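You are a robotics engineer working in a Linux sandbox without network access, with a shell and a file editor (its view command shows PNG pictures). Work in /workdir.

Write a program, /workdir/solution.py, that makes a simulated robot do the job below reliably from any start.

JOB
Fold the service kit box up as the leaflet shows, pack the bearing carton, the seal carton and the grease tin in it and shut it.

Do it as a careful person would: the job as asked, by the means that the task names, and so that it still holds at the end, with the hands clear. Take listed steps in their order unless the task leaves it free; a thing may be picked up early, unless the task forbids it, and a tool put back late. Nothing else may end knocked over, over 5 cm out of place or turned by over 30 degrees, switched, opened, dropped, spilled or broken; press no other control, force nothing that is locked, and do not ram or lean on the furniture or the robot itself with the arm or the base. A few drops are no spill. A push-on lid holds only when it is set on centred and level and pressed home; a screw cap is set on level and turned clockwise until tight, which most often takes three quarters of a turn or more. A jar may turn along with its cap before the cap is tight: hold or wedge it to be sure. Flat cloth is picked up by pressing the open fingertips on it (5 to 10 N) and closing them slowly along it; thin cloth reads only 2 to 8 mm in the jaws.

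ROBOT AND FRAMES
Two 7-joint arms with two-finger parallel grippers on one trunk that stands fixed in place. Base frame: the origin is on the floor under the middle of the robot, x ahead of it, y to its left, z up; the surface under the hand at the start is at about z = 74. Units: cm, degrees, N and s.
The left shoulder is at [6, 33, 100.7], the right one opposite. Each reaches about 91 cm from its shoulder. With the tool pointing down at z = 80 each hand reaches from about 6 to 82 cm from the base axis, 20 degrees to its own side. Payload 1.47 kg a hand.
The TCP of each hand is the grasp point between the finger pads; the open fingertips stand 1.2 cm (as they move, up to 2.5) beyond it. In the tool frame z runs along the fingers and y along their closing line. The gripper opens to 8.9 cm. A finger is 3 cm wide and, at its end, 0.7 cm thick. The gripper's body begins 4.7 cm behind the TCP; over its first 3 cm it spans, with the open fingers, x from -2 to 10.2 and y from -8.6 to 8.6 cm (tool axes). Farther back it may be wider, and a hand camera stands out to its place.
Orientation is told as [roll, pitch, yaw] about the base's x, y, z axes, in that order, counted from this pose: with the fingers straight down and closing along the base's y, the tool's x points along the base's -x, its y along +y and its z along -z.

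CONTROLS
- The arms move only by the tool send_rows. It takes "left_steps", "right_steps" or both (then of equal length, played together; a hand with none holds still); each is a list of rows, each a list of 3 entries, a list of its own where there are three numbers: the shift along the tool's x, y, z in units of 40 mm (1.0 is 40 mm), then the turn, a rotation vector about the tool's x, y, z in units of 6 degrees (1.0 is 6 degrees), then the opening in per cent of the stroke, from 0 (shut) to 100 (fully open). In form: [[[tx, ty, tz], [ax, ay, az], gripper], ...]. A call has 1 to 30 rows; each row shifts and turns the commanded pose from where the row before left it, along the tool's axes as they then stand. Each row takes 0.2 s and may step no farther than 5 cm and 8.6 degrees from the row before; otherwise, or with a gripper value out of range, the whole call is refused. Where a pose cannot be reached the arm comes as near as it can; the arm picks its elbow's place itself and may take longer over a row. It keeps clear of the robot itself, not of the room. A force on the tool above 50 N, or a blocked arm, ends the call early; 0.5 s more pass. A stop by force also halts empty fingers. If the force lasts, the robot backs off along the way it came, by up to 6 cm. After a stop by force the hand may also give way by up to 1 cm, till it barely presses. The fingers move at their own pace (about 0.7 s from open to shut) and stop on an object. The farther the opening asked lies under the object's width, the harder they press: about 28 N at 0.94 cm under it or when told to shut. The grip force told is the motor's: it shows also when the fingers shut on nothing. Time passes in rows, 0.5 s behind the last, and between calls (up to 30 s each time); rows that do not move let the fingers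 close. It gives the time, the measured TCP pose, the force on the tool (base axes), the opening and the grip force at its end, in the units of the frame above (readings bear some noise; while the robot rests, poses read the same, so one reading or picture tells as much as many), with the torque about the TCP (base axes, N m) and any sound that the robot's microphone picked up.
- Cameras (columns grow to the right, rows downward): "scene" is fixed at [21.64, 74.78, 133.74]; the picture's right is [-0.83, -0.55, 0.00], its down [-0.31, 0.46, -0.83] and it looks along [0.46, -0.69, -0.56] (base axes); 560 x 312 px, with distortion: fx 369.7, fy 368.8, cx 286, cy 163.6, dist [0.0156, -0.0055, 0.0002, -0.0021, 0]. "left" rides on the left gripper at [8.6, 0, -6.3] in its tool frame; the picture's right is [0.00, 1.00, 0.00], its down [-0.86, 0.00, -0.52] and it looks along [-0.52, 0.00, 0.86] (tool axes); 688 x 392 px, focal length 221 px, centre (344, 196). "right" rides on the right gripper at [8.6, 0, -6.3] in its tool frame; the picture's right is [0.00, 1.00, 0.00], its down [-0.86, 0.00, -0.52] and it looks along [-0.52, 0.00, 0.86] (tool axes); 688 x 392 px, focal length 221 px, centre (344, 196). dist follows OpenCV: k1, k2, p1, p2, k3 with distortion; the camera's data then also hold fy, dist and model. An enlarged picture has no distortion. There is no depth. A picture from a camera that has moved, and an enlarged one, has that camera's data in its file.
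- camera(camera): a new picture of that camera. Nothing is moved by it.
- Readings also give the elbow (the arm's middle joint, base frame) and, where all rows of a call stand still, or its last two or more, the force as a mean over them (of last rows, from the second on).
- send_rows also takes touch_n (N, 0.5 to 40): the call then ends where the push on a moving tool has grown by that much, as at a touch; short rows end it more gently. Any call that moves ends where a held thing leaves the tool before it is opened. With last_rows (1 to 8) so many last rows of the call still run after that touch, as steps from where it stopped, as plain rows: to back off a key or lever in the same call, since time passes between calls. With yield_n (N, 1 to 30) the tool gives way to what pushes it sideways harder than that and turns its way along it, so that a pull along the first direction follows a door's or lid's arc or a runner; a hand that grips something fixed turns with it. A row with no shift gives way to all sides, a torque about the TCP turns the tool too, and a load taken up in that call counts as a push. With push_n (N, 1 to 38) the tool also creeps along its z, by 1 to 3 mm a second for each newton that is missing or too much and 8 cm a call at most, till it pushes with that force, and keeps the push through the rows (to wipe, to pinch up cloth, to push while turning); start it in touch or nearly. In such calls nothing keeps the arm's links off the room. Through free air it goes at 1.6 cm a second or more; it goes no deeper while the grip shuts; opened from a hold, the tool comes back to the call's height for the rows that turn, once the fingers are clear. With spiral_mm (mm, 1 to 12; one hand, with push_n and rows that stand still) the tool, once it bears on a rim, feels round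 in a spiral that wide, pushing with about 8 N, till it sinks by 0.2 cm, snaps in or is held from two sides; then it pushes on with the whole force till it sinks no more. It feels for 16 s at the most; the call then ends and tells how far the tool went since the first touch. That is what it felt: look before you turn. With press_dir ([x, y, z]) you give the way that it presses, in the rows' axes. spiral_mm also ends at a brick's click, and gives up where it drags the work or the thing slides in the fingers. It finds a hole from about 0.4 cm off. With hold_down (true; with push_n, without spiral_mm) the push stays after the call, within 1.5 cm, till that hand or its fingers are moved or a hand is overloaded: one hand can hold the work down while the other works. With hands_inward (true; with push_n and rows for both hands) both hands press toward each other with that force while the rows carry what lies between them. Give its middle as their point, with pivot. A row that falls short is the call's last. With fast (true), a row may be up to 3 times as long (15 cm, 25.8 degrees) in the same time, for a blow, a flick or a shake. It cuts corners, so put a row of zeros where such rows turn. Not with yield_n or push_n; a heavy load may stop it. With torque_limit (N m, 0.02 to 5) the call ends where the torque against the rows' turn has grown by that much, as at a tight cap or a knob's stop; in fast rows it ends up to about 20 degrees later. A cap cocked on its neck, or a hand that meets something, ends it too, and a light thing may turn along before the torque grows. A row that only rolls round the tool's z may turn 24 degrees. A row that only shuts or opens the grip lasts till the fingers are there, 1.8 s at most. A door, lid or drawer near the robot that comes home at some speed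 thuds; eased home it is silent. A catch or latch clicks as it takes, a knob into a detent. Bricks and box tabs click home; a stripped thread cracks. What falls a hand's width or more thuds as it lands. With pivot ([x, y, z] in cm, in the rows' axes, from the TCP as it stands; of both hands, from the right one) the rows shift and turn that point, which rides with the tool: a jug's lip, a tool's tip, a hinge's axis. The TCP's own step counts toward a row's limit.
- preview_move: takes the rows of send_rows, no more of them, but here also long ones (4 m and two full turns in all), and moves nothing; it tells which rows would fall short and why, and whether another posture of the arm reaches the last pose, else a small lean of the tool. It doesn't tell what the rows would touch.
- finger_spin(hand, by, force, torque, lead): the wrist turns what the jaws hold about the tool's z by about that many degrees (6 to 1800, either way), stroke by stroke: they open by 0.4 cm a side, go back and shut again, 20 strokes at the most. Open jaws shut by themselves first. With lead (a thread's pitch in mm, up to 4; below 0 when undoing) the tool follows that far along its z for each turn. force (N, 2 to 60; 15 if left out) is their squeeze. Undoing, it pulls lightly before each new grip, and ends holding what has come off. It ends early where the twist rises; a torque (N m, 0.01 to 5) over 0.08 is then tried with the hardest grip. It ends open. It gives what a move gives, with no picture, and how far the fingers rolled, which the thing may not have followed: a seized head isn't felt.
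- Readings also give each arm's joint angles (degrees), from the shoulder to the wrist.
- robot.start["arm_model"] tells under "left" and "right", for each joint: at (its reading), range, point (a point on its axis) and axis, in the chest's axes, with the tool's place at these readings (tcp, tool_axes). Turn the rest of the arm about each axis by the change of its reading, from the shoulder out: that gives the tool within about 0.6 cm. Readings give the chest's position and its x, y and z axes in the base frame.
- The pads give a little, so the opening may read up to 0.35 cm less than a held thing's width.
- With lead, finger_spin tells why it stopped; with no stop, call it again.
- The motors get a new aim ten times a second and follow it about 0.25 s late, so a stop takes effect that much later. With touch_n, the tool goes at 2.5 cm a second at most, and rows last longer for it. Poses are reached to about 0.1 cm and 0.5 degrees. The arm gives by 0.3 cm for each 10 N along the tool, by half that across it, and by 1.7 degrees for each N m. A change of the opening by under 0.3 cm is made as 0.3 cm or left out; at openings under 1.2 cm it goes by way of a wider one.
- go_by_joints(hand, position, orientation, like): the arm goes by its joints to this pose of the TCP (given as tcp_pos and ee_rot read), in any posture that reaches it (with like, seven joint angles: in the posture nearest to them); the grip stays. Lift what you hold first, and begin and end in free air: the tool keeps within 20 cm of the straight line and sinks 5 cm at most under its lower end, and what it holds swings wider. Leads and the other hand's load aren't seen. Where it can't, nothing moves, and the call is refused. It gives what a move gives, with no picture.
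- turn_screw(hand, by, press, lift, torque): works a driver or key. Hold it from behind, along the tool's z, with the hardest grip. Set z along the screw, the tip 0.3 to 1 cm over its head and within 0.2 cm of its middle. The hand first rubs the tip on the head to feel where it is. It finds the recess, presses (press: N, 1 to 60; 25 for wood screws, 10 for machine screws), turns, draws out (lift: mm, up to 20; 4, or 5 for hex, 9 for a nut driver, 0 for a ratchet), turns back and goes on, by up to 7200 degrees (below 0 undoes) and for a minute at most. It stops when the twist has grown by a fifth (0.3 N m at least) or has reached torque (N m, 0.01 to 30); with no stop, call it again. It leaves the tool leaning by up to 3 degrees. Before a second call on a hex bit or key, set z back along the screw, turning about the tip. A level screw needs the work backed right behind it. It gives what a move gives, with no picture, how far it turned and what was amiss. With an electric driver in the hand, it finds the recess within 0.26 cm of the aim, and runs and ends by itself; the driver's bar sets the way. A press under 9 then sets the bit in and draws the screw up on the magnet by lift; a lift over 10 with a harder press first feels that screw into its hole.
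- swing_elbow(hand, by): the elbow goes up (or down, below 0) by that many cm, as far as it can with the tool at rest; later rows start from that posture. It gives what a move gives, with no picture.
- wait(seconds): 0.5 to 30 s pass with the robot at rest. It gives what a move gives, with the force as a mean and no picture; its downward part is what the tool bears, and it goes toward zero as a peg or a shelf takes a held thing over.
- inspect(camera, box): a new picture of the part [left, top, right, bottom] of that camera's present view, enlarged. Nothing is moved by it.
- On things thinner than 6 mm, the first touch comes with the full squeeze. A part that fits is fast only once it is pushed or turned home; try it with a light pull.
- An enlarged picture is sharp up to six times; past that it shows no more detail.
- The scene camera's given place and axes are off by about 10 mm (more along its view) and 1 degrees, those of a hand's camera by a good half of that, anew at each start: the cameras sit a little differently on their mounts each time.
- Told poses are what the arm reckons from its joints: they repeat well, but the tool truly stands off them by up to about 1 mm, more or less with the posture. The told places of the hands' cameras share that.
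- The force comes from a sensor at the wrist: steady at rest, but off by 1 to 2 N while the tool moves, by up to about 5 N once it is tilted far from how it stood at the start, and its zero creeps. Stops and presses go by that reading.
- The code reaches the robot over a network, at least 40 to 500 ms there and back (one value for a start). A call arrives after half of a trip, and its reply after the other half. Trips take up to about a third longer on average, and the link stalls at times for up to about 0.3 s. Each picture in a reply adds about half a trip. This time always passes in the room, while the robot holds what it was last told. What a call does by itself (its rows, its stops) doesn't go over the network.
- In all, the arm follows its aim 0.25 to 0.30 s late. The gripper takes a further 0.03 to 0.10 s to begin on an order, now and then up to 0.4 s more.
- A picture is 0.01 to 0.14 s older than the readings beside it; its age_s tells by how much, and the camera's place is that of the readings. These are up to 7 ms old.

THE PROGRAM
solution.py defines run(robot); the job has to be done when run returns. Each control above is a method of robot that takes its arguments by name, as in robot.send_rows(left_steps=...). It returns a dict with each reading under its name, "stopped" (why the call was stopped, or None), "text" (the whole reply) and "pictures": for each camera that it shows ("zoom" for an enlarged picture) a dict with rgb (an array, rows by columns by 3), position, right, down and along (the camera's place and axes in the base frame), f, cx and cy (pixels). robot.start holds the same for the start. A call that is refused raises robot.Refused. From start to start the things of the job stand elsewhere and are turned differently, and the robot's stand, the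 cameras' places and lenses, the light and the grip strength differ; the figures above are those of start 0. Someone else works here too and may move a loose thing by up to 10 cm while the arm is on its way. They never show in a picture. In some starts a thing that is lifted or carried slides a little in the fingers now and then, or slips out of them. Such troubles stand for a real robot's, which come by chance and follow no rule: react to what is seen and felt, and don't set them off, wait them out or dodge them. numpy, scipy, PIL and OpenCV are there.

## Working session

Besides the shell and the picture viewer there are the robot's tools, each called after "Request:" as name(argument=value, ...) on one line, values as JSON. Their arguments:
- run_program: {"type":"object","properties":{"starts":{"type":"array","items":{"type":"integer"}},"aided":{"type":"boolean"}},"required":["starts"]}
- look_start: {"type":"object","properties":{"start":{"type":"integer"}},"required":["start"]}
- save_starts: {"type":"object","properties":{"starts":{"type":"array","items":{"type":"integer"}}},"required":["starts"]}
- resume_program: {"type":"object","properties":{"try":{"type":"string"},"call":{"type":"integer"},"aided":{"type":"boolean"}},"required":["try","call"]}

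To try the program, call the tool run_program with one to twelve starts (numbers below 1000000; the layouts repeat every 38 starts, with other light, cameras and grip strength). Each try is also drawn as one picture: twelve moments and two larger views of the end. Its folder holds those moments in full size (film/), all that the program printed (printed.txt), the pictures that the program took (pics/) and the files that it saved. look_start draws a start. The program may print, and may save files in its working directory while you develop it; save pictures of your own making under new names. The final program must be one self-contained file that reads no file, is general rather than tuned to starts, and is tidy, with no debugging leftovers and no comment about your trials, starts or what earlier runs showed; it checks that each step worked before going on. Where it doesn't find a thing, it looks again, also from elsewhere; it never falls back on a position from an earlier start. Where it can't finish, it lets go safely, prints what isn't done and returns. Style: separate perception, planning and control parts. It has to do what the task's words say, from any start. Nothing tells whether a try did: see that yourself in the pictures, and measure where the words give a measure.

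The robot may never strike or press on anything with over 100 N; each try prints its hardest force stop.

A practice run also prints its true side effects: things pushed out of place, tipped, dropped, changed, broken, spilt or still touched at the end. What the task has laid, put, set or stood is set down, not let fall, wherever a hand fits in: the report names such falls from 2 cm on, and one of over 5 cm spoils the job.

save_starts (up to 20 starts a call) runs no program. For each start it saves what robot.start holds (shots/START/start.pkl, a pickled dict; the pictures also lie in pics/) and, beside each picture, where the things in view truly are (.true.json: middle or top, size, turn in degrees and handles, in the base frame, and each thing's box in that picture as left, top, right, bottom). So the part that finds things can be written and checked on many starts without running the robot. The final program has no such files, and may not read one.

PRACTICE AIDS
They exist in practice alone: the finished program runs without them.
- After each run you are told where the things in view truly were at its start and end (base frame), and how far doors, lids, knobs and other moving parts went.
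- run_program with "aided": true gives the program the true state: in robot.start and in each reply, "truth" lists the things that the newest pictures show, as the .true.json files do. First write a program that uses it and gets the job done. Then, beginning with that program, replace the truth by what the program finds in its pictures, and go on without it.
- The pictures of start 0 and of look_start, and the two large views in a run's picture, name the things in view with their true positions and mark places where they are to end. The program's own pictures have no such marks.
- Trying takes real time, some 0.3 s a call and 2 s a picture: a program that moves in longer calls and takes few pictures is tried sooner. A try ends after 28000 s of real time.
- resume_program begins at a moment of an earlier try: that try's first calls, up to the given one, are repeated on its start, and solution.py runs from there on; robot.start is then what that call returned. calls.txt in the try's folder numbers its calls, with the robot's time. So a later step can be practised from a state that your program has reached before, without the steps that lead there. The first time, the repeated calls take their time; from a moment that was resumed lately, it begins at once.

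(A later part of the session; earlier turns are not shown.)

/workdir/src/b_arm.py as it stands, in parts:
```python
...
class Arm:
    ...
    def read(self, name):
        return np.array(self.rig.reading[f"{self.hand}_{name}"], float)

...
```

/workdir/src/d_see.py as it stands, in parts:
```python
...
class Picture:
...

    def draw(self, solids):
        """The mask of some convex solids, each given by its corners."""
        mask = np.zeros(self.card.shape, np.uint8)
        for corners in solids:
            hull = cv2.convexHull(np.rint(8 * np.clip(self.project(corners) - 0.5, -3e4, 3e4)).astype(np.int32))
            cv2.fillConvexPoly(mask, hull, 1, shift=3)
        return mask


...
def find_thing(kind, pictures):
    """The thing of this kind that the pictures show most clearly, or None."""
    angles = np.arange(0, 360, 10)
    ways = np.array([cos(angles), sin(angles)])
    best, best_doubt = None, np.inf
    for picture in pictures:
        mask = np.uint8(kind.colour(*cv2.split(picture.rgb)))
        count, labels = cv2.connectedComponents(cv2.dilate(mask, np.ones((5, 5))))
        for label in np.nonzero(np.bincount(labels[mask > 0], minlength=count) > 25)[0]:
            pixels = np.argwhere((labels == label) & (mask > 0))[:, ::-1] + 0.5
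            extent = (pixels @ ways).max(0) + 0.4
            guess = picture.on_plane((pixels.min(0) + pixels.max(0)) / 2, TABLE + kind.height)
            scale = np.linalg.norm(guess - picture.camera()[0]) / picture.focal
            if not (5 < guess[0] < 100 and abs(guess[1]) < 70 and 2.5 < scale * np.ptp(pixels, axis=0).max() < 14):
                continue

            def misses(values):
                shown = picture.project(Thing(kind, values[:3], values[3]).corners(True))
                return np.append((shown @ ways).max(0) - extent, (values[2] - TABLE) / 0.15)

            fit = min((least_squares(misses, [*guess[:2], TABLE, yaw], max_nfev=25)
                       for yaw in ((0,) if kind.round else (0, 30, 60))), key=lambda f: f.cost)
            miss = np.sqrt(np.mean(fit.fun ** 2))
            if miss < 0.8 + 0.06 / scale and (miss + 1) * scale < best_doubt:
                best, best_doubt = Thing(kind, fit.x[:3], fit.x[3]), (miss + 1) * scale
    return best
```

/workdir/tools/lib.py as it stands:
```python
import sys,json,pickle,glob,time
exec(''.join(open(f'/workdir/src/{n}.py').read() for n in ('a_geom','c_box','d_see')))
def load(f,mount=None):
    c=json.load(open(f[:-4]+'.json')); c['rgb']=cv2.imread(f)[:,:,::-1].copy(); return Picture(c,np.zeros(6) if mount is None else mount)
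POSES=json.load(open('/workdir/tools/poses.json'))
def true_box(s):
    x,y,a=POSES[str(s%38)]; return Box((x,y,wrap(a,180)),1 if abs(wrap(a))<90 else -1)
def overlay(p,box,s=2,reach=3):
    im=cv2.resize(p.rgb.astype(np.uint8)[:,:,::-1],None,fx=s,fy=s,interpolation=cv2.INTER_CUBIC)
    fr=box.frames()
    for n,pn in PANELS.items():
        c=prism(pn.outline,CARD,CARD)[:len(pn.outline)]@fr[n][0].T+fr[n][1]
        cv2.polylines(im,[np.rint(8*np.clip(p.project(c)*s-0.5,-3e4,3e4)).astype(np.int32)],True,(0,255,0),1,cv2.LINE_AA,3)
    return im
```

View /workdir/v/m.png

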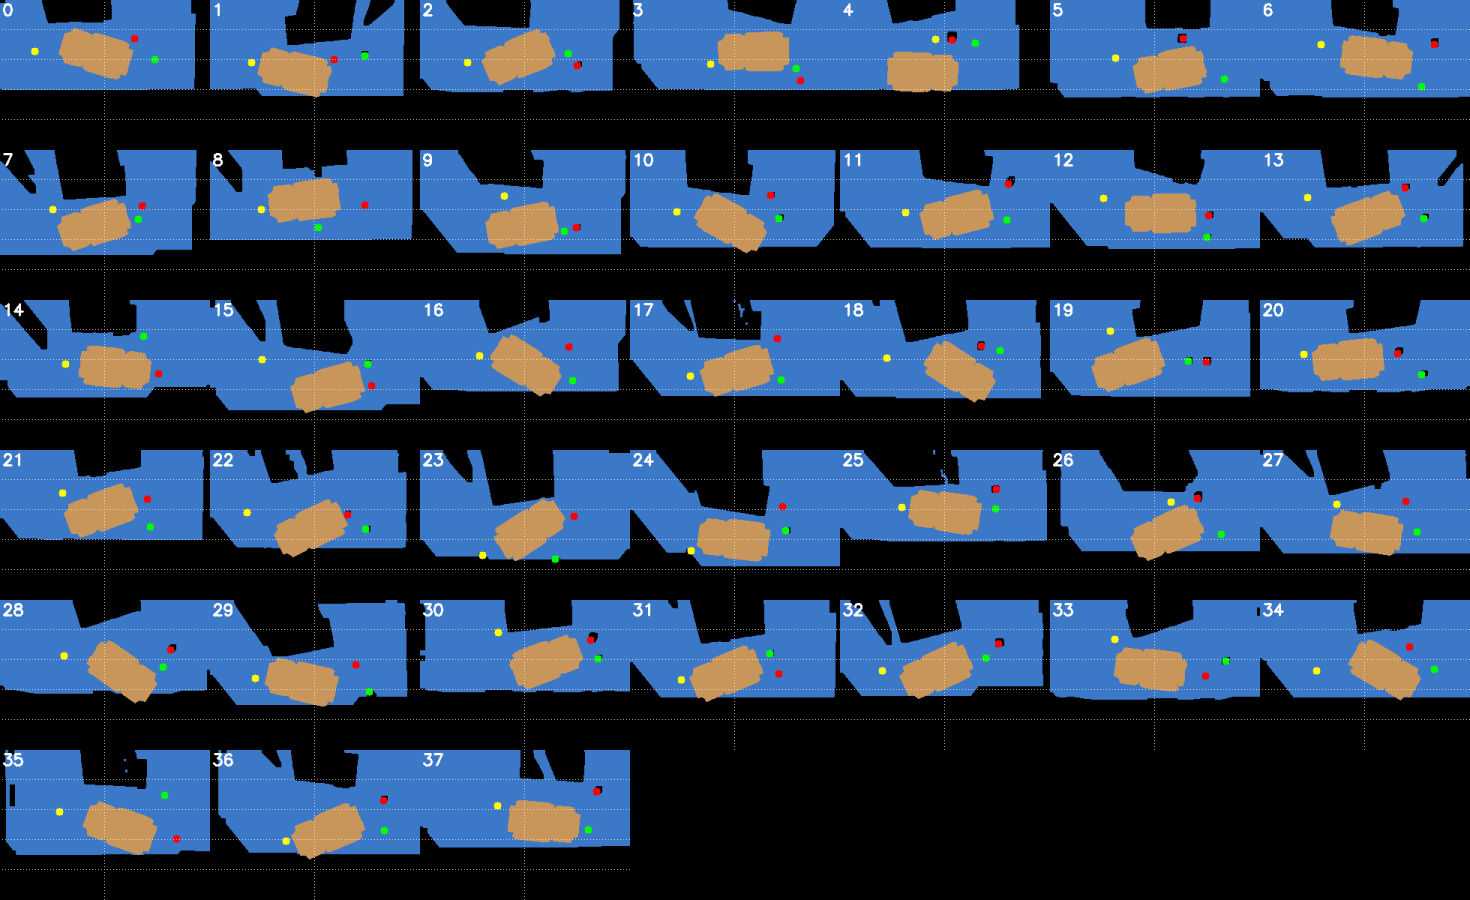

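```bash
cd /workdir && python3 - <<'E'
s=open('src/d_see.py').read()
old=s[s.index("        mask = np.uint8(kind.colour(*cv2.split"):s.index("            extent = (pixels @ ways)")]
new='''        for pixels in picture.blobs(kind):
'''
s=s.replace(old,new)
s=s.replace('''    def draw(self, solids):''','''    def blobs(self, kind):
        """The pixels of each patch that has this kind's colour, alone and with its label."""
        coloured = kind.colour(*cv2.split(self.rgb))
        foreign = cv2.morphologyEx(np.uint8(coloured | ~(self.table | self.card)), cv2.MORPH_OPEN, np.ones((4, 4)))
        for mask, gap in [(np.uint8(coloured), 5)] + [(foreign, 1)] * (not kind.round):
            count, labels = cv2.connectedComponents(cv2.dilate(mask, np.ones((gap, gap))))
            for label in np.nonzero(np.bincount(labels[coloured & (mask > 0)], minlength=count) > 25)[0]:
                yield np.argwhere((labels == label) & (mask > 0))[:, ::-1] + 0.5

    def draw(self, solids):''')
open('src/d_see.py','w').write(s)
E
python3 /tmp/t2.py | sed 's/\[[-0-9.]*, [-0-9.]*\] \[/[/g'
```

```text
0 40.0  | [0.5 0.6] 2 | [0.6 0.2] -0 | [-1.  -0.2] 0
1 36.0  | [0.5 0.6] 1 | NONE [62.4, -33.3] | [0.2 0.5] 0
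2 38.5  | [0.2 0.1] 4 | [0.6 0.1] 8 | [-0.1 -0.3] 0
3 40.0  | [0.3 0.5] 2 | [0.6 0.5] 1 | [-0.2 -0.1] 0
4 40.0  | NONE [73.1, -5.1] | [0.9 0. ] -2 | [-0.5 -0.1] 0
5 35.0  | [1.4 1.1] 2 | [1.1 0.9] 2 | [0.7 0.8] 0
6 35.0  | NONE [70.1, -46.4] | [ 0.6 -0. ] -1 | [-0.3 -0.5] 0
7 30.0  | [0.1 0.6] 0 | [0.2 0.6] 1 | [-0.5  0.4] 0
8 40.0  | [0.3 0.6] 1 | [0.3 0.9] 1 | [-0.   0.2] 0
9 30.5  | [ 0.2 -0.9] -2 | [ 0.3 -0.1] -4 | [ 0.3 -0.7] 0
10 35.0  | [0.1 0. ] -5 | [ 0.1 -0.3] -3 | [-0.5 -0.7] 0
11 34.5  | [ 0.4 -0.2] -3 | [ 0.1 -0.2] -0 | [-0.1 -0.5] 0
12 34.0  | NONE [56.0, -36.1] | [0.4 0.3] -2 | [0.2 0.4] 0
13 35.0  | [ 1.3 -0.2] -4 | [ 1.  -0.3] -4 | [0.3 0. ] 0
14 35.0  | [-0.6  0.1] -0 | [-0.   0.4] -2 | [-1.  -0.2] 0
15 26.5  | [1.1 0.2] -1 | NONE [57.0, -35.7] | [1.  0.2] 0
16 39.0  | [-0.2  0.6] 3 | [-0.1  0.7] -2 | [-0.9  0.1] 0
17 36.0  | [1.3 0.3] -1 | [0.9 0.3] 1 | [0.5 0.5] 0
18 34.5  | [-0. -0.] 2 | NONE [65.8, -36.8] | [-0.6 -0.6] 0
19 35.5  | [0.  0.4] -0 | [0.2 0.3] 2 | [-0.6 -0.4] 0
20 38.5  | [ 0.9 -0. ] -1 | NONE [49.8, -37.8] | [0.3 0. ] 0
21 40.0  | [ 0.7 -0.1] -0 | [0.3 0.2] -0 | [ 0.5 -0.1] 0
22 34.5  | [0.5 0.3] 3 | NONE [47.1, -34.1] | [-0.2 -0.3] 0
23 27.0  | [ 0.6 -0.7] 3 | NONE [26.8, -20.6] | NONE [29.3, 28.1]
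24 22.5  | [ 0.  -0.1] 1 | [ 0.1 -0.1] 1 | NONE [32.7, 29.0]
25 39.0  | [1.4 0.7] 6 | [1.2 0.6] -2 | [0.3 0.4] 0
26 32.5  | [ 1.2 -0.3] 0 | [1.1 0.1] 1 | [ 1.1 -0.4] 0
27 31.0  | [0.7 0.1] 2 | [0.8 0.3] -1 | [0.8 0. ] 0
28 37.5  | NONE [66.7, -44.1] | [0.4 0.6] 1 | [-0.2  0.1] 0
29 30.0  | [-0.3 -0.6] -1 | NONE [38.5, -36.5] | [ 0.1 -0.4] 0
30 38.5  | [ 0.1 -0.2] -1 | [ 0.5 -0.5] -2 | [-1.  -0.5] 0
31 35.0  | [-0.2 -0.2] 2 | [0.4 0.1] 0 | [-0.7 -0.1] 0
32 36.0  | [0.1 0.1] -0 | [0.1 0.2] 1 | [-0.1 -0.4] 0
33 33.5  | [-0.   0.9] 0 | [0.  0.9] 1 | [-0.6  0.1] 0
34 35.0  | [-0.4 -0.2] 1 | [-0.2  0.1] 0 | [-0.2 -0.6] 0
35 30.0  | [-0.1  0.1] 0 | [0.8 0.6] 1 | [-0.6  0.3] 0
36 30.5  | [-0.2  0.2] 1 | [-0.   0.3] 0 | [-0.4 -0.2] 0
37 35.0  | [ 1.5 -0.3] -4 | [ 0.8 -0.4] 1 | [ 0.4 -0.2] 0
```

```bash
cd /workdir && cat dev/f4.py dev/f5.py; for r in 040 041 042 043 044 045; do d=$(ls -d runs/${r}_*); echo "== $d"; tail -n 4 $d/solution.py | cut -c1-170; grep -E "edge|heaved|LOST|lifted|->|bent" $d/printed.txt | cut -c1-130 | head -14; done
```

```text
def run(robot):
    g=mkrig(robot); F,K=g.arms['right'],g.arms['left']
    park(F); pic(g,'scene')
    hold(g,K,truebox(g),0,4.0,(0,0.4),30); st(g,K,truebox(g),'hold')
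    for k,n,m in ((-1,'LS',('LFE',)),(1,'RS',('RFE',))):
        lift(g,F,side(g,k,-2.5),n,alpha=15,end=90,Fp=5)
        overbend(g,F,side(g,k,-2.5),n,172,20,m)
    pic(g,'right')
    ear(g,F,1,-1,'RFE',165); pic(g,'right'); ear(g,F,-1,-1,'LFE',175); pic(g,'right')
    park(F); release(K); park(K); pic(g,'scene')
    hold(g,F,truebox(g),0,-3.0,(0,-0.4),20); st(g,F,truebox(g),'hold')
    ear(g,K,1,1,'RBE',160); pic(g,'left'); ear(g,K,-1,1,'LBE',170); pic(g,'left')
    park(K); release(F); park(F)
def run(robot):
    g=mkrig(robot); F,K=g.arms['right'],g.arms['left']
    CACHE['LBE']={'now':-38}; pic(g,'scene')
    ear(g,K,-1,1,'LBE',162); park(K); release(F); park(F); pic(g,'scene')
    hold(g,K,truebox(g),0,2.0,(0,0.4),30); st(g,K,truebox(g),'hold')
    heave(g,F,front(g),'FW',45,Fa=9,Fp=3.1,verbose=True)
    lift(g,F,front(g),'FW',alpha=15,end=88,Fp=2)
    hook(g,F,front(g)); pic(g,'right')
== runs/040_start33
    hold(g,K,truebox(g),0,2.0,(0,0.4),30); st(g,K,truebox(g),'hold')
    heave(g,F,front(g),'FW',45,Fa=9,Fp=3.1,verbose=True)
    lift(g,F,front(g),'FW',alpha=15,end=88,Fp=2)
    hook(g,F,front(g)); pic(g,'right')
 edge 0.4 0 A -8.14,0.08 B -2.94,0.47 tau -4.3 w 5.21 g 4.5 F -8.7,-0.1,-0.6 
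LOST 30.0
== runs/041_start33
    park(F); pic(g,'scene')
    hold(g,K,truebox(g),0,2.0,(0,0.4),30); st(g,K,truebox(g),'hold')
    lift(g,F,front(g),'FW',alpha=15,end=90,Fp=2)
    hook(g,F,front(g)); pic(g,'right')
 lifted FW=40.0 box [50.6, -5.0, 74.1] -9.0
== runs/042_start33
    squash(g,F,S,'RS',30,dwell=20,more=m)
    squash(g,F,S,'RS',42,more=m)
    squash(g,F,S,'RS',42,r=1.8,more=m)
    squash(g,F,S,'RS',42,dwell=20,more=m)
   -> RS=91.5 RFE=-41.2 box [51.1, -5.
   -> RS=93.3 RFE=-42.4 box [51.1, -5.
   -> RS=96.4 RFE=-45.3 box [51.1, -5.
   -> RS=96.5 RFE=-45.4 box [51.1, -5.
   -> RS=96.5 RFE=-45.4 box [51.1, -5.
   -> RS=96.9 RFE=-45.4 box [51.1, -5.
== runs/043_start33
    hold(g,K,truebox(g),0,4.0,(0,0.4),30); st(g,K,truebox(g),'hold')
    lift(g,F,front(g),'FW',alpha=15,end=90,Fp=2)
    hook(g,F,front(g),gamma=15); pic(g,'right')
    roll(g,F,front(g)); pic(g,'right')
   -> RS=96.4 box [51.1, -5.3, 74.1] -
   -> LS=96.1 box [51.1, -5.3, 74.1] -
 lifted FW=0.9 box [50.8, -5.3, 74.1] -7.0
== runs/044_start33
    hold(g,K,truebox(g),0,4.0,(0,0.4),30); st(g,K,truebox(g),'hold')
    lift(g,F,front(g),'FW',alpha=15,end=90,Fp=2)
    need(g,'FW',30); hook(g,F,front(g),gamma=15); pic(g,'right')
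    roll(g,F,front(g)); pic(g,'right')
== runs/045_start33
    hold(g,K,truebox(g),0,4.0,(0,0.4),30); st(g,K,truebox(g),'hold')
    lift(g,F,front(g),'FW',alpha=15,end=90,Fp=2)
    need(g,'FW',30); hook(g,F,front(g),gamma=15); pic(g,'right')
    roll(g,F,front(g)); pic(g,'right')
```

```bash
cd /workdir && for r in 033 034 035 036 037; do d=$(ls -d runs/${r}_* | head -1); echo "== $(ls -d runs/${r}_*)"; sed -n '/^def run/,$p' $d/solution.py | grep -E "heave|lift" | cut -c1-170; grep -E "edge|heave|LOST|lifted|->|bent" $d/printed.txt | cut -c1-140 | head -26; done
```

```text
== runs/033_start33
    heave(g,F,side(g,1,0,22.1,-1),'RS',45,verbose=True)
    heave(g,F,side(g,-1,0,21.95,-1),'LS',45,high=0.8)
    heave(g,K,wing(g,1,20,20.55,-1),'RW',45,verbose=True)
    heave(g,K,wing(g,-1,20,20.45,-1),'LW',45,high=0.7)
 edge 0.2 0.1 A -22.09,0.10 B -16.96,0.46 tau -4.0 w 5.14 g 4.2 F -8.0,-0.2,-0.1 
 heave 0.1 A -22.03,0.57 B -16.90,0.93 tau -4.0 w 5.14 g 4.8 F -8.3,-0.2,0.1  RS=1.3 box
 heave 0.11 A -22.01,1.56 B -16.88,1.92 tau -4.0 w 5.14 g 4.8 F -8.4,0.0,-0.1  RS=3.7 box
 heave 0.13 A -21.87,2.73 B -16.74,3.09 tau -4.0 w 5.14 g 4.4 F -8.4,-0.1,-0.0  RS=6.7 box
 heave 0.15 A -21.67,3.87 B -16.54,4.23 tau -4.0 w 5.14 g 3.6 F -7.9,0.5,0.5  RS=9.5 box
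 heave 0.18 A -21.45,4.93 B -16.33,5.29 tau -4.0 w 5.14 g 4.0 F -8.2,0.4,0.6  RS=12.3 bo
 heave 0.21 A -21.16,6.13 B -16.03,6.49 tau -4.0 w 5.14 g 4.3 F -8.1,0.8,-0.7  RS=15.2 bo
 heave 0.24 A -20.67,7.50 B -15.54,7.85 tau -3.9 w 5.14 g 5.3 F -9.2,1.8,1.3  RS=18.9 bo
 heave 0.22 A -19.93,9.36 B -14.80,9.72 tau -4.0 w 5.14 g 4.4 F -8.0,1.8,-0.4  RS=24.0 bo
 heave 0.25 A -19.05,10.99 B -13.92,11.35 tau -4.0 w 5.14 g 4.5 F -8.0,2.7,0.8  RS=28.6 bo
 heave 0.27 A -18.08,12.55 B -12.96,12.90 tau -3.9 w 5.14 g 4.7 F -7.6,3.2,1.0  RS=33.3 bo
 heave 0.3 A -16.89,14.11 B -11.77,14.46 tau -3.9 w 5.14 g 4.8 F -8.7,4.6,0.6  RS=38.2 bo
 heave 0.27 A -15.66,15.47 B -10.53,15.81 tau -3.8 w 5.14 g 4.2 F -7.3,4.5,1.8  RS=42.5 bo
 heaved 0.29 RS=42.5 bo RS=8.0 box [53.4, -4.5, 75.4] -7.0 tilt 8
 edge 0.2 0.12 A -21.89,0.17 B -16.77,0.53 tau -4.0 w 5.14 g 4.1 F -8.6,2.1,0.5 
 heaved 1.52 LS=36.7 bo LS=5.4 box [53.2, -4.5, 75.0] -6.0 tilt 5
 edge 0.4 0 A -20.53,0.05 B -15.41,0.41 tau -4.0 w 5.14 g 4.5 F -8.9,0.0,0.4 
 heave 0 A -20.51,0.58 B -15.38,0.94 tau -4.0 w 5.14 g 4.8 F -9.1,-0.2,0.5  RW=1.3 box
 heave -0.0 A -20.48,1.58 B -15.35,1.95 tau -4.1 w 5.14 g 4.1 F -8.5,0.0,0.2  RW=3.7 box
 heave 0.03 A -20.35,2.60 B -15.23,2.97 tau -4.1 w 5.14 g 4.1 F -8.1,0.4,0.2  RW=6.2 box
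 heave 0.07 A -20.22,3.58 B -15.10,3.94 tau -4.0 w 5.14 g 4.6 F -9.1,0.7,0.3  RW=8.4 box
 heave 0.07 A -20.01,4.72 B -14.81,5.09 tau -4.0 w 5.21 g 5.0 F -9.7,1.1,-1.1  RW=11.1 bo
 heave 0.05 A -19.72,5.74 B -14.59,6.11 tau -4.1 w 5.14 g 4.4 F -8.5,1.0,0.2  RW=13.6 bo
 heave 0.08 A -19.28,7.07 B -14.16,7.44 tau -4.1 w 5.14 g 3.9 F -8.5,1.6,-1.3  RW=16.9 bo
 heave 0.11 A -18.62,8.77 B -13.43,9.14 tau -4.1 w 5.21 g 4.8 F -9.2,2.8,-0.7  RW=21.4 bo
 heave 0.1 A -17.75,10.35 B -12.63,10.72 tau -4.2 w 5.14 g 3.9 F -8.0,3.0,-1.1  RW=25.8 bo
== runs/034_start33
    lift(g,K,wing(g,1,21),'RW',alpha=15,end=90,Fp=5)
 lifted RW=43.0 box [51.0, -5.3, 74.2] -9.0
 bent RW=57.8 box [51.0, -5.3, 74.2] -9.0
 bent RW=70.9 box [51.0, -5.3, 74.2] -9.0
 bent RW=79.8 box [51.0, -5.3, 74.2] -9.0
 bent RW=88.8 box [51.0, -5.3, 74.2] -9.0
 bent RW=93.9 box [51.0, -5.3, 74.2] -9.0
== runs/035_start33
    lift(g,F,side(g,-1,-2),'LS',alpha=15,end=90,Fp=5)
== runs/036_start33
    lift(g,F,side(g,-1,-2),'LS',alpha=15,end=90,Fp=5)
 lifted LS=43.7 box [51.1, -5.3, 74.1] -9.0
 bent LS=48.4 LFE=-0.0 LBE=1.4 FW=0.8 BW=0.0 box [51.1, -5.3, 74.1] -9.0
 bent LS=55.2 LFE=-0.9 LBE=-0.9 FW=0.4 BW=0.0 box [51.1, -5.3, 74.1] -9.0
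 bent LS=60.7 LFE=-9.1 LBE=-9.1 FW=0.4 BW=0.0 box [51.1, -5.3, 74.1] -9.0
 bent LS=79.4 LFE=-32.1 LBE=-32.1 FW=0.4 BW=0.0 box [51.1, -5.3, 74.1] -9.0
 bent LS=88.7 LFE=-38.6 LBE=-38.6 FW=0.4 BW=0.0 box [51.1, -5.3, 74.1] -9.0
== runs/037_start33
        lift(g,K,side(g,k,2.5,cam=1),n,alpha=15,end=90,Fp=5)
 lifted LS=43.5 box [51.0, -5.3, 74.1] -9.0
 bent LS=83.3 LFE=-37.9 box [51.1, -5.3, 74.1] -9.0
```

```bash
cd /workdir && ls runs | tr '\n' ' '; for r in 028 029 030 031 032; do for d in $(ls -d runs/${r}_*); do echo "== $d"; sed -n '/^def run/,$p' $d/solution.py | grep -E "heave|lift" | cut -c1-170; grep -E "edge|heave|LOST|lifted|->|bent" $d/printed.txt | cut -c1-120 | head -18; done; done
```

```text
003_start0 004_start0 005_start0 006_start0 007_start0 008_start0 009_start0 010_start0 011_start0 012_start0 013_start0 014_start0 015_start0 016_start4 017_start0 018_start0 019_start33 020_start33 021_start33 022_start33 023_start33 024_start33 025_start33 026_start33 027_start33 028_start33 029_start33 030_start33 031_start33 032_start33 033_start33 034_start33 035_start33 036_start33 037_start33 038_start33 039_start33 040_start33 041_start33 042_start33 043_start33 044_start33 045_start33 046_start33 047_start33 048_start33 049_start33 050_start33 051_start33 052_start33 053_start33 054_start33 055_start33 056_start33 057_start33 058_start33 == runs/028_start33
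    heave(g,H,wing(-1,20,20.55,-1),'LW',45,5,1.2,15)
    lift(g,H,wing(-1,21),'LW',end=100,Fp=6.4)
 edge A -20.34,0.07 B -15.32,0.59 tau -6.0 w 5.04 g 1.8 F -2.4,1.2,-0.4 
 edge A -20.51,0.07 B -15.46,0.59 tau -5.9 w 5.08 g 3.4 F -5.5,0.1,-1.1 
 heave A -19.21,6.62 B -14.24,7.15 tau -6.1 w 5.0 g 0.1 F 0.2,0.2,-0.2 stopped in row 10 (right hand): the force on the 
    heave(g,H,wing(-1,20,20.55,-1),'LW',45,5,1.2,15)
  File "solution.py", line 332, in heave
    arm.follow(way+between(way[-1],(way[-1][0]-S.n*2.5,way[-1][1]),rows=3)); print(' heaved',ang(g,name))
== runs/029_start33
== runs/030_start33
    heave(g,H,wing(-1,20,20.55,-1),'LW',45,9,2.5,15,verbose=True)
    lift(g,H,wing(-1,21),'LW',end=100,Fp=6.4)
 edge A -20.33,0.09 B -15.28,0.64 tau -6.2 w 5.08 g 3.3 F -5.1,2.4,-0.1 
 edge A -20.59,0.10 B -15.47,0.64 tau -6.0 w 5.14 g 4.8 F -8.9,1.0,-0.5 
 heave A -20.24,3.60 B -15.13,4.14 tau -6.0 w 5.14 g 4.5 F -9.5,0.0,-0.8  LW=7.9 box [53.0, -4.4, 76.1] -7.0 tilt 9
 heave A -18.72,7.89 B -13.74,8.42 tau -6.1 w 5.0 g 0.1 F 0.3,-0.1,-0.3 stopped in row 5 (right hand): the force on the 
 heave A -14.79,13.11 B -9.83,13.71 tau -6.9 w 5.0 g 0.0 F -0.0,-0.2,-0.3  LW=-0.0 box [53.1, -4.6, 74.2] -8.0
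 heave A -13.90,13.93 B -8.93,14.53 tau -7.0 w 5.0 g 0.2 F 0.1,-0.3,-0.3  LW=-0.0 box [53.1, -4.6, 74.2] -8.0
 heaved LW=-0.0 box [53.1, -4.6, 74.2] -8.0
== runs/031_start33
== runs/032_start33
    heave(g,F,side(g,1,0,22.1,-1),'RS',45,verbose=True)
    heave(g,F,side(g,-1,0,21.95,-1),'LS',45,high=0.8)
    heave(g,K,wing(g,1,20,20.55,-1),'RW',45,verbose=True)
    heave(g,K,wing(g,-1,20,20.45,-1),'LW',45,high=0.7)
 edge 1.96 A -19.92,0.33 B -14.90,0.74 tau -4.6 w 5.04 g 1.2 F -2.1,3.6,-0.6 
 heave 0 A -21.46,0.81 B -16.48,1.22 tau -4.7 w 5.0 g 0.0 F 0.2,-0.1,-0.2  RS=-0.0 bo
LOST 1.5
```

```bash
cd /workdir && sed -n '/^def run/,$p' runs/033_start33/solution.py | cut -c1-150; for r in 017 018 019 020 021 022 023 024 025 026 027; do for d in $(ls -d runs/${r}_*); do echo "== $d"; sed -n '/^def run/,$p' $d/solution.py | grep -E "heave" | cut -c1-130; grep -E "heave|LOST" $d/printed.txt | cut -c1-125 | head -6; done; done
```

```text
def run(robot):
    g=mkrig(robot); F,K=g.arms['right'],g.arms['left']
    pic(g,'scene')
    hold(g,K,truebox(g),11.0,1.5,(0,0.35),30); st(g,K,truebox(g),'hold')
    heave(g,F,side(g,1,0,22.1,-1),'RS',45,verbose=True)
    F.shift(vec(0,-15,6)); release(K); print(ang(g))
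    hold(g,K,truebox(g),-11.0,1.5,(0,0.35),30); st(g,K,truebox(g),'hold')
    heave(g,F,side(g,-1,0,21.95,-1),'LS',45,high=0.8)
    F.shift(vec(0,-15,6)); release(K); print(ang(g))
    K.shift(vec(5,25,6))
    hold(g,F,truebox(g),10.4,18.5,(0,-0.35),30); st(g,F,truebox(g),'hold')
    heave(g,K,wing(g,1,20,20.55,-1),'RW',45,verbose=True)
    K.shift(vec(0,15,6)); release(F); print(ang(g))
    hold(g,F,truebox(g),-10.4,18.5,(0,-0.35),30); st(g,F,truebox(g),'hold')
    heave(g,K,wing(g,-1,20,20.45,-1),'LW',45,high=0.7)
    K.shift(vec(0,15,6)); release(F); print(ang(g))
== runs/017_start0
== runs/018_start0
== runs/019_start33
== runs/020_start33
== runs/021_start33
== runs/022_start33
== runs/023_start33
== runs/024_start33
== runs/025_start33
    heave(g,W,side(1,0,22.1,-1),'RS',38,6,1.2,15,verbose=True)
    heave(g,W,side(-1,0,22.0,-1),'LS',38,6,1.2,15,high=0.8,verbose=True)
 heave A -21.32,4.07 B -16.36,4.65 tau -6.6 w 5.0 g 0.0 F 0.3,-0.2,-0.3  RS=-0.1 box [53.3, -4.5, 74.2] -7.0
 heave A -19.78,9.35 B -14.81,9.91 tau -6.5 w 5.0 g 0.0 F 0.3,0.1,-0.2  RS=-0.1 box [53.3, -4.5, 74.2] -7.0
 heave A -17.15,13.66 B -12.19,14.22 tau -6.5 w 5.0 g 0.1 F 0.1,-0.1,-0.5  RS=-0.1 box [53.3, -4.5, 74.2] -7.0
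 heaved RS=-0.1 box [53.3, -4.5, 74.2] -7.0
 heave A -21.60,3.90 B -16.52,4.42 tau -5.8 w 5.11 g 3.8 F -8.1,0.1,-0.6  LS=9.4 box [52.6, -4.1, 75.7] -7.0 tilt 10
 heave A -19.93,9.27 B -14.82,9.76 tau -5.5 w 5.14 g 5.1 F -9.2,2.2,-0.7  LS=23.1 box [51.9, -4.1, 77.9] -7.0 tilt 24
== runs/026_start33
== runs/027_start33
    heave(g,H,wing(-1,20,20.55,-1),'LW',45,5,1.2,15)
 heave A -14.25,14.28 B -9.28,14.86 tau -6.6 w 5.0 g 0.0 F 0.1,-0.1,-0.2  LW=-0.1 box [53.3, -4.4, 74.2] -7.0
 heaved LW=-0.1 box [53.3, -4.4, 74.2] -7.0
```

```bash
cd /workdir && grep -v " heave \| down " runs/033_start33/printed.txt | cut -c1-170; for r in 034 035 036 037; do echo == $r; sed -n '/^def run/,$p' runs/${r}_start33/solution.py | cut -c1-140; grep -v "over \|bent" runs/${r}_start33/printed.txt | cut -c1-130 | head -9; done; grep -E "tip" runs/050_start33/printed.txt runs/046_start33/printed.txt | cut -c1-170
```

```text
hold l tip [11.03  0.11  0.8 ] F [-1.5  0.7 30.8] w 0.0  |  box [53.3, -4.5, 74.1] -7.0
 edge 0.2 0.1 A -22.09,0.10 B -16.96,0.46 tau -4.0 w 5.14 g 4.2 F -8.0,-0.2,-0.1 
 heaved 0.29 RS=42.5 bo RS=8.0 box [53.4, -4.5, 75.4] -7.0 tilt 8
LS=1.3 RS=14.3 RBE=1.4 FW=1.0 RW=1.4 box [53.2, -4.5, 74.2] -6.0
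hold l tip [-10.95   0.06   0.78] F [-0.5 -0.3 29.3] w 0.0  | RS=14.3 RBE=1.4 FW=1.0 box [53.2, -4.5, 74.1] -6.0
 edge 0.2 0.12 A -21.89,0.17 B -16.77,0.53 tau -4.0 w 5.14 g 4.1 F -8.6,2.1,0.5 
 heaved 1.52 LS=36.7 bo LS=5.4 box [53.2, -4.5, 75.0] -6.0 tilt 5
LS=11.4 RS=35.9 RFE=0.7 LBE=1.4 FW=1.1 LW=1.4 box [53.1, -4.6, 74.2] -7.0
hold r tip [10.4  19.87  0.77] F [-0.4 -0.2 30.2] w 0.0  | LS=11.4 RS=35.9 RFE=0.7 LBE=1.4 LW=1.4 box [53.1, -4.5, 74.2] -7.0
 edge 0.4 0 A -20.53,0.05 B -15.41,0.41 tau -4.0 w 5.14 g 4.5 F -8.9,0.0,0.4 
 heaved 0.11 RW=39.3 bo RW=0.1 box [53.1, -4.5, 74.2] -7.0
LS=11.4 RS=35.9 RFE=0.7 LBE=1.3 LW=1.3 RW=7.7 box [51.7, -4.6, 74.2] -9.0
hold r tip [-10.5   19.86   0.75] F [-0.4 -0.9 30.8] w 0.0  | LS=11.4 RS=35.9 LBE=1.3 FW=1.0 RW=7.7 box [51.8, -4.6, 74.2] -9.0
 edge 0.4 0.16 A -20.45,0.08 B -15.25,0.42 tau -3.8 w 5.21 g 4.9 F -9.2,2.0,-0.4 
 heaved 0.36 LW=35.5 bo LW=0.9 box [51.8, -4.5, 74.3] -8.0 tilt 1
LS=17.2 RS=35.9 LBE=1.4 FW=1.0 BW=-0.8 LW=7.7 RW=21.7 box [51.0, -5.3, 74.2] -9.0
== 034
def run(robot):
    g=mkrig(robot); F,K=g.arms['right'],g.arms['left']
    pic(g,'scene')
    hold(g,F,truebox(g),-3,16,(0,-0.4),30); st(g,F,truebox(g),'hold')
    lift(g,K,wing(g,1,21),'RW',alpha=15,end=90,Fp=5)
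    for a in (120,140,155,168,176): overbend(g,K,wing(g,1,21),'RW',a)
hold r tip [-3.06 17.34  0.8 ] F [-0.4 -1.2 31.1] w 0.0  | LS=17.2 RS=35.9 LBE=1.4 FW=1.0 LW=7.7 RW=21.7 box [51.0, -5.3, 74.2] -9
 lift A -0.82,2.24 B 4.12,3.55 tau -14.9 w 5.11 g 2.4 F -4.9,-2.9,-0.1  RW=71.7 box [51.0, -5.3, 74.2] -9.0
 lift A -0.15,2.42 B 4.79,3.74 tau -15.0 w 5.11 g 3.2 F -5.8,-1.6,0.1  RW=87.7 box [51.0, -5.3, 74.2] -9.0
 lifted RW=43.0 box [51.0, -5.3, 74.2] -9.0
== 035
def run(robot):
    g=mkrig(robot); F,K=g.arms['right'],g.arms['left']
    pic(g,'scene')
    hold(g,K,truebox(g),3,3.5,(0,0.4),30); st(g,K,truebox(g),'hold')
    lift(g,F,side(g,-1,-2),'LS',alpha=15,end=90,Fp=5)
    for a,f in ((125,5),(140,8),(152,11),(163,15),(172,20)): overbend(g,F,side(g,-1,-2),'LS',a,f,('LFE','LBE','FW','BW'))
Traceback (most recent call last):
  File "solution.py", line 410, in run
    hold(g,K,truebox(g),3,3.5,(0,0.4),30); st(g,K,truebox(g),'hold')
    ~~~~^^^^^^^^^^^^^^^^^^^^^^^^^^^^^^^^^
  File "solution.py", line 337, in hold
== 036
def run(robot):
    g=mkrig(robot); F,K=g.arms['right'],g.arms['left']
    park(F); pic(g,'scene')
    hold(g,K,truebox(g),3,3.5,(0,0.4),30); st(g,K,truebox(g),'hold')
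    lift(g,F,side(g,-1,-2),'LS',alpha=15,end=90,Fp=5)
    for a,f in ((125,5),(140,8),(152,11),(163,15),(172,20)): overbend(g,F,side(g,-1,-2),'LS',a,f,('LFE','LBE','FW','BW'))
hold l tip [3.05 2.19 0.85] F [-0.5  0.1 30. ] w 0.0  | LS=17.2 RS=35.9 RFE=0.7 LBE=1.4 FW=1.0 RW=21.7 box [51.0, -5.3, 74.1] -9.0
 lift A -1.22,2.85 B 3.68,4.19 tau -15.3 w 5.08 g 1.7 F -3.3,-3.0,-0.2  LS=68.7 box [51.0, -5.3, 74.1] -9.0
 lift A -0.05,3.14 B 4.88,4.47 tau -15.1 w 5.11 g 2.0 F -4.3,-0.4,1.0  LS=89.8 box [51.1, -5.3, 74.1] -9.0
 lifted LS=43.7 box [51.1, -5.3, 74.1] -9.0
== 037
def run(robot):
    g=mkrig(robot); F,K=g.arms['right'],g.arms['left']
    pic(g,'scene')
    hold(g,F,truebox(g),0,-4.0,(0,-0.4),30); st(g,F,truebox(g),'hold')
    for k,n,m in ((-1,'LS',('LFE',)),(1,'RS',('RFE',))):
        lift(g,K,side(g,k,2.5,cam=1),n,alpha=15,end=90,Fp=5)
        overbend(g,K,side(g,k,2.5,cam=1),n,172,20,m)
    pic(g,'left')
    ear(g,K,1,1,'RBE',165); pic(g,'left'); ear(g,K,-1,1,'LBE',175); pic(g,'left')
hold r tip [ 0.01 -2.61  0.82] F [ 1.1  0.3 29.8] w 0.0  | LS=17.2 RS=35.9 RFE=0.7 LBE=1.4 FW=1.0 box [51.0, -5.3, 74.1] -9.0
 lift A -1.30,2.79 B 3.60,4.12 tau -15.2 w 5.08 g 2.2 F -4.2,-1.5,0.6  LS=68.9 box [51.0, -5.3, 74.1] -9.0
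 lift A -0.19,3.05 B 4.74,4.37 tau -15.0 w 5.11 g 2.4 F -5.1,-0.6,-0.1  LS=89.3 box [51.0, -5.3, 74.1] -9.0
 lifted LS=43.5 box [51.0, -5.3, 74.1] -9.0
Traceback (most recent call last):
runs/050_start33/printed.txt: tip r tip [ 4.92 -7.79  6.06] F [ 1.   0.6 -1.5] w 0.94  | LW=14.1 BW=-0.2 LID=1.0 box [49.8, -4.3, 76.9] -9.0 tilt 16
runs/050_start33/printed.txt: tip r tip [ 2.58 -7.77  9.97] F [ 0.4  1.4 -3.1] w 0.94  | LW=29.0 BW=-1.5 LID=2.5 box [48.6, -4.1, 79.4] -9.0 tilt 33
runs/050_start33/printed.txt: tip r tip [ 0.25 -7.99 12.33] F [ 2.  -1.2 -2.6] w 1.15  | LW=31.2 BW=-2.4 LID=6.0 box [47.4, -4.1, 80.8] -11.0 tilt 39
runs/050_start33/printed.txt: tipped LW=16.2 BW=0.0 LID=-0.0 box [50.0, -4.4, 74.2] -8.0
runs/050_start33/printed.txt: tip r tip [-4.89 -7.82  6.08] F [ 2.3  1.2 -1.6] w 0.94  | RW=15.4 BW=-0.4 LID=1.0 box [50.5, -4.5, 77.1] -8.0 tilt 18
runs/050_start33/printed.txt: tip r tip [-2.64 -7.78  9.98] F [ 0.5  2.  -1.7] w 0.94  | RW=30.3 BW=-0.7 LID=1.6 box [51.7, -4.6, 79.5] -8.0 tilt 35
runs/050_start33/printed.txt: tip r tip [-0.17 -7.75 12.37] F [ 0.2  1.7 -1.3] w 0.94  | RW=42.1 BW=-1.1 LID=2.2 box [53.0, -4.8, 81.0] -8.0 tilt 47
runs/050_start33/printed.txt: tipped RW=18.9 BW=-0.0 LID=0.0 box [50.2, -4.4, 74.2] -8.0
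runs/050_start33/printed.txt: tip r tip [-9.16  1.31  8.97] F [ 0.5 -0.9 -0.6] w 0.28  | FL=14.3 BW=-1.3 LID=1.9 box [50.3, -3.5, 81.2] -8.0 tilt 15
runs/050_start33/printed.txt: tip r tip [-9.18  5.02 16.17] F [ 1.  -2.3 -0.1] w 0.28  | FL=31.3 BW=-1.5 LID=2.1 box [50.7, -0.4, 88.6] -8.0 tilt 32
runs/050_start33/printed.txt: tip r tip [-9.19  9.2  20.78] F [ 1.3 -2.1  1. ] w 0.28  | FL=44.4 BW=-1.3 LID=2.0 box [51.2, 3.5, 93.4] -8.0 tilt 45
runs/050_start33/printed.txt: tipped FL=20.7 BW=-0.1 LID=0.1 box [50.2, -4.3, 74.2] -8.0
runs/046_start33/printed.txt: tip l tip [-9.16  2.03  5.  ] F [-1.3 -1.1 -2.4] w 0.28  | FW=15.0 BW=-0.9 LID=-0.2 box [50.5, -5.0, 76.3] -8.0 tilt 15
runs/046_start33/printed.txt: tip l tip [-9.25  0.26  7.7 ] F [-2.6 -0.5 -4.7] w 0.32  | FW=31.4 BW=-0.9 LID=-0.3 box [50.4, -5.9, 78.4] -8.0 tilt 31
runs/046_start33/printed.txt: tip l tip [-9.16 -2.51  9.96] F [-1.3  1.  -3.8] w 0.32  | FW=49.5 BW=-0.9 LID=-0.3 box [50.2, -7.6, 80.4] -8.0 tilt 50
runs/046_start33/printed.txt: tip l tip [-9.14  1.1   6.7 ] F [-1.   1.3 -1.7] w 0.28  | FW=24.8 BW=-0.9 LID=-0.3 box [50.5, -5.5, 77.6] -8.0 tilt 25
runs/046_start33/printed.txt: tipped LS=90.0 RS=86.8 LFE=80.1 RFE=80.0 LBE=79.7 RBE=80.0 FW=16.9 LW=7.8 box [50.7, -4.7, 74.2] -8.0
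runs/046_start33/printed.txt:hold l tip [0.   2.69 0.83] F [ 0.4 -0.4 29.4] w 0.0  | LS=90.0 RS=86.8 LFE=80.1 RFE=80.0 LBE=79.7 RBE=80.0 FW=16.9 box [50.8, -4.8, 74.1] -8
```

```bash
cd /workdir && grep -E "eared" runs/046_start33/printed.txt | cut -c1-110; sed -n '/tipped/,$p' runs/046_start33/printed.txt | sed 's/ LS=.*//; s/ box.*//' | cut -c1-150; for r in 047 048; do echo == $r; sed 's/ LS=.*//; s/ box.*//' runs/${r}_start33/printed.txt | grep -E "^( go|[0-9]|A )|FW=" | cut -c1-150; done
```

```text
 eared -45.3 154.6 LFE=80.3 LS=83.2 RS=96.3 box [50.5, -4.9, 74.2] -9.0
 eared -45.3 154.0 LBE=79.9 LS=82.7 RS=96.3 box [50.4, -4.8, 74.2] -8.0
 eared -45.1 154.7 RFE=80.5 LS=90.7 RS=82.6 box [50.5, -4.8, 74.2] -9.0
 eared -45.3 154.1 RBE=80.0 RS=82.8 box [50.5, -4.8, 74.2] -8.0
 tipped
hold l tip [0.   2.69 0.83] F [ 0.4 -0.4 29.4] w 0.0  |
 lift A -2.90,6.94 B 2.01,8.24 tau -14.8 w 5.08 g 1.0 F -2.3,0.5,0.0  FW=62.2
 lift A -0.10,7.58 B 4.81,8.88 tau -14.8 w 5.08 g 0.8 F -2.2,0.2,-0.1  FW=84.2
 lifted FW=40.0
 hook A -3.99,6.97 B -3.99,6.97 tau 0.0 w 0.0 g 22.2 F -3.4,6.3,-1.3  FW=64.1 WT=5.9 IW=5.6
 hook A -0.77,7.48 B -0.77,7.48 tau 0.1 w 0.0 g 22.8 F -1.9,1.2,0.9  FW=85.2 WT=5.7 IW=4.8
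 hook A 1.29,7.13 B 1.29,7.13 tau 0.0 w 0.0 g 23.2 F -4.7,1.9,1.2  FW=90.8 WT=19.5 IW=12.5
 hook A 2.70,5.76 B 2.70,5.76 tau -0.1 w 0.0 g 22.6 F -2.8,3.7,1.8  FW=90.8 WT=50.9 IW=12.6
 hook A 3.18,3.85 B 3.18,3.85 tau -0.3 w 0.0 g 22.0 F -0.3,5.0,0.6  FW=90.7 WT=86.6 IW=10.8
 hook A 3.13,3.36 B 3.13,3.36 tau -0.3 w 0.0 g 23.3 F 0.1,6.1,0.6  FW=90.7 WT=96.4 IW=10.5
 hooked FW=38.5 WT=36.1 IW=-1.5
 at A -3.53,2.05 B 1.01,9.36 tau -58.1 w 8.61 g 0.1 F -0.2,0.6,1.0  FW=38.8 WT=36.1 IW=-1.5
 up A -0.29,3.40 B 4.31,10.71 tau -57.8 w 8.64 g 1.7 F -2.9,0.1,0.7  FW=85.1 WT=36.4 IW=-1.5
 in A -0.20,3.43 B 1.39,7.42 tau -68.2 w 4.3 g 0.2 F -2.1,1.5,0.8  FW=81.4 WT=36.8 IW=-1.4
 roll A -0.18,2.96 B 2.37,6.85 tau -56.8 w 4.65 g 0.9 F -2.2,0.7,0.7  FW=80.0 WT=53.2 IW=1.3
 roll A -0.06,2.65 B 3.34,5.82 tau -43.0 w 4.65 g 0.8 F -1.2,2.0,0.9  FW=81.9 WT=68.6 IW=3.6
 roll A -0.13,2.14 B 3.64,4.38 tau -30.7 w 4.38 g 0.4 F -0.0,2.6,-0.3  FW=80.3 WT=88.9 IW=6.5
 roll A -0.02,2.19 B 3.49,3.28 tau -17.2 w 3.67 g 1.5 F -1.4,7.3,-2.1  FW=82.3 WT=92.4 IW=19.7
 roll A 0.11,1.98 B 3.10,2.28 tau -5.6 w 3.01 g 2.2 F 1.6,2.3,1.0 stopped in row 4 (right hand): the held thing left the tool; FW=86.5 WT=91.4 IW=40.3
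 roll A 0.12,1.45 B 2.15,1.48 tau -0.6 w 2.03 g 5.4 F 3.7,7.5,0.6  FW=88.3 WT=97.4 IW=58.8
 roll A 0.12,1.45 B 2.08,1.48 tau -0.9 w 1.96 g 25.1 F 8.4,9.1,0.3  FW=88.2 WT=93.7 IW=64.3
 shut A 0.10,1.43 B 2.03,1.46 tau -1.0 w 1.93 g 25.0 F 8.6,9.0,0.4  FW=88.3 WT=93.0 IW=65.4
 rolled FW=51.2 WT=54.2 IW=34.6
== 047
A -0.21,1.95 B 2.78,2.25 tau -5.6 w 3.01 g 2.5 F 1.6,2.3,1.0  FW=86.5 WT=91.4 IW=40.3
 go 3.2 1.3 A -0.26,1.31 B 3.10,1.33 tau -0.2 w 3.36 g 1.8 F -0.5,4.0,0.6  FW=87.6 WT=97.2 IW=41.1
 go 2.9 0.55 A -0.41,0.37 B 3.02,0.38 tau -0.1 w 3.43 g 13.2 F -0.9,-2.2,3.2  FW=85.5 WT=80.0 IW=59.9
 go 2.4 0.5 A -0.17,0.54 B 2.28,0.55 tau -0.3 w 2.45 g 4.7 F -3.3,1.2,0.3  FW=89.0 WT=94.4 IW=61.4
 go 2.0 0.65 A -0.17,0.53 B 2.17,0.55 tau -0.6 w 2.34 g 11.0 F -1.2,-3.7,2.7  FW=88.4 WT=94.7 IW=62.6
 go 1.6 0.8 A -0.18,0.59 B 1.81,0.62 tau -0.7 w 1.99 g 11.9 F 0.6,-6.5,3.8  FW=88.2 WT=83.9 IW=79.4
 go 1.2 0.85 A -0.17,0.63 B 1.33,0.64 tau -0.4 w 1.5 g 9.0 F -1.0,-4.0,2.7  FW=88.7 WT=73.6 IW=97.1
 go 0.8 0.85 A -0.18,0.69 B 0.76,0.69 tau 0.0 w 0.94 g 6.6 F -0.8,-3.2,0.1  FW=89.8 WT=74.0 IW=106.3
 go 0.3 0.85 A -0.21,0.69 B 0.73,0.69 tau -0.1 w 0.94 g 6.4 F -0.9,-3.7,-0.7  FW=89.8 WT=74.2 IW=106.1
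 go 0.3 0.5 A -0.21,0.68 B 0.73,0.68 tau -0.1 w 0.94 g 6.5 F -2.4,4.5,-2.0  FW=89.7 WT=75.0 IW=105.4
 go 1.3 0.5 A -0.34,0.45 B 1.27,0.46 tau -0.1 w 1.61 g 0.1 F -0.3,-0.3,0.7  FW=89.4 WT=75.8 IW=102.8
 go 2.5 0.5 A -1.52,0.45 B 2.47,0.46 tau -0.1 w 3.99 g 0.1 F -0.3,-0.2,0.7  FW=89.4 WT=76.0 IW=102.6
FW=89.4 WT=76.2 IW=102.4
== 048
4.4 A 0.64,4.43 B 0.64,4.43 tau -0.1 w 0.0 g 23.0 F -0.4,0.1,0.9  FW=89.4 WT=76.7 IW=101.9
4.2 A 0.66,4.27 B 0.66,4.27 tau -0.1 w 0.0 g 22.3 F -1.1,0.9,1.4  FW=89.4 WT=77.3 IW=101.3
4.0 A 0.65,4.19 B 0.65,4.19 tau -0.1 w 0.0 g 22.3 F -1.3,3.8,-0.7  FW=89.3 WT=80.9 IW=97.9
3.8 A 0.68,4.17 B 0.68,4.17 tau -0.1 w 0.0 g 22.9 F -2.3,7.2,-1.0  FW=89.7 WT=80.9 IW=97.9
3.6 A 0.74,4.16 B 0.74,4.16 tau -0.2 w 0.0 g 22.2 F -2.3,11.5,-3.6  FW=90.7 WT=81.0 IW=97.8
3.4 A 0.75,4.13 B 0.75,4.13 tau -0.2 w 0.0 g 22.2 F -3.5,15.4,-5.3  FW=90.7 WT=83.8 IW=95.1
3.2 A 0.78,4.10 B 0.78,4.10 tau -0.1 w 0.0 g 22.6 F -4.1,17.5,-6.1  FW=90.7 WT=86.8 IW=92.1
3.0 A 0.80,4.05 B 0.80,4.05 tau -0.1 w 0.0 g 22.5 F -5.4,21.8,-7.8  FW=90.8 WT=92.0 IW=86.8
FW=89.2 WT=92.1 IW=86.9
```

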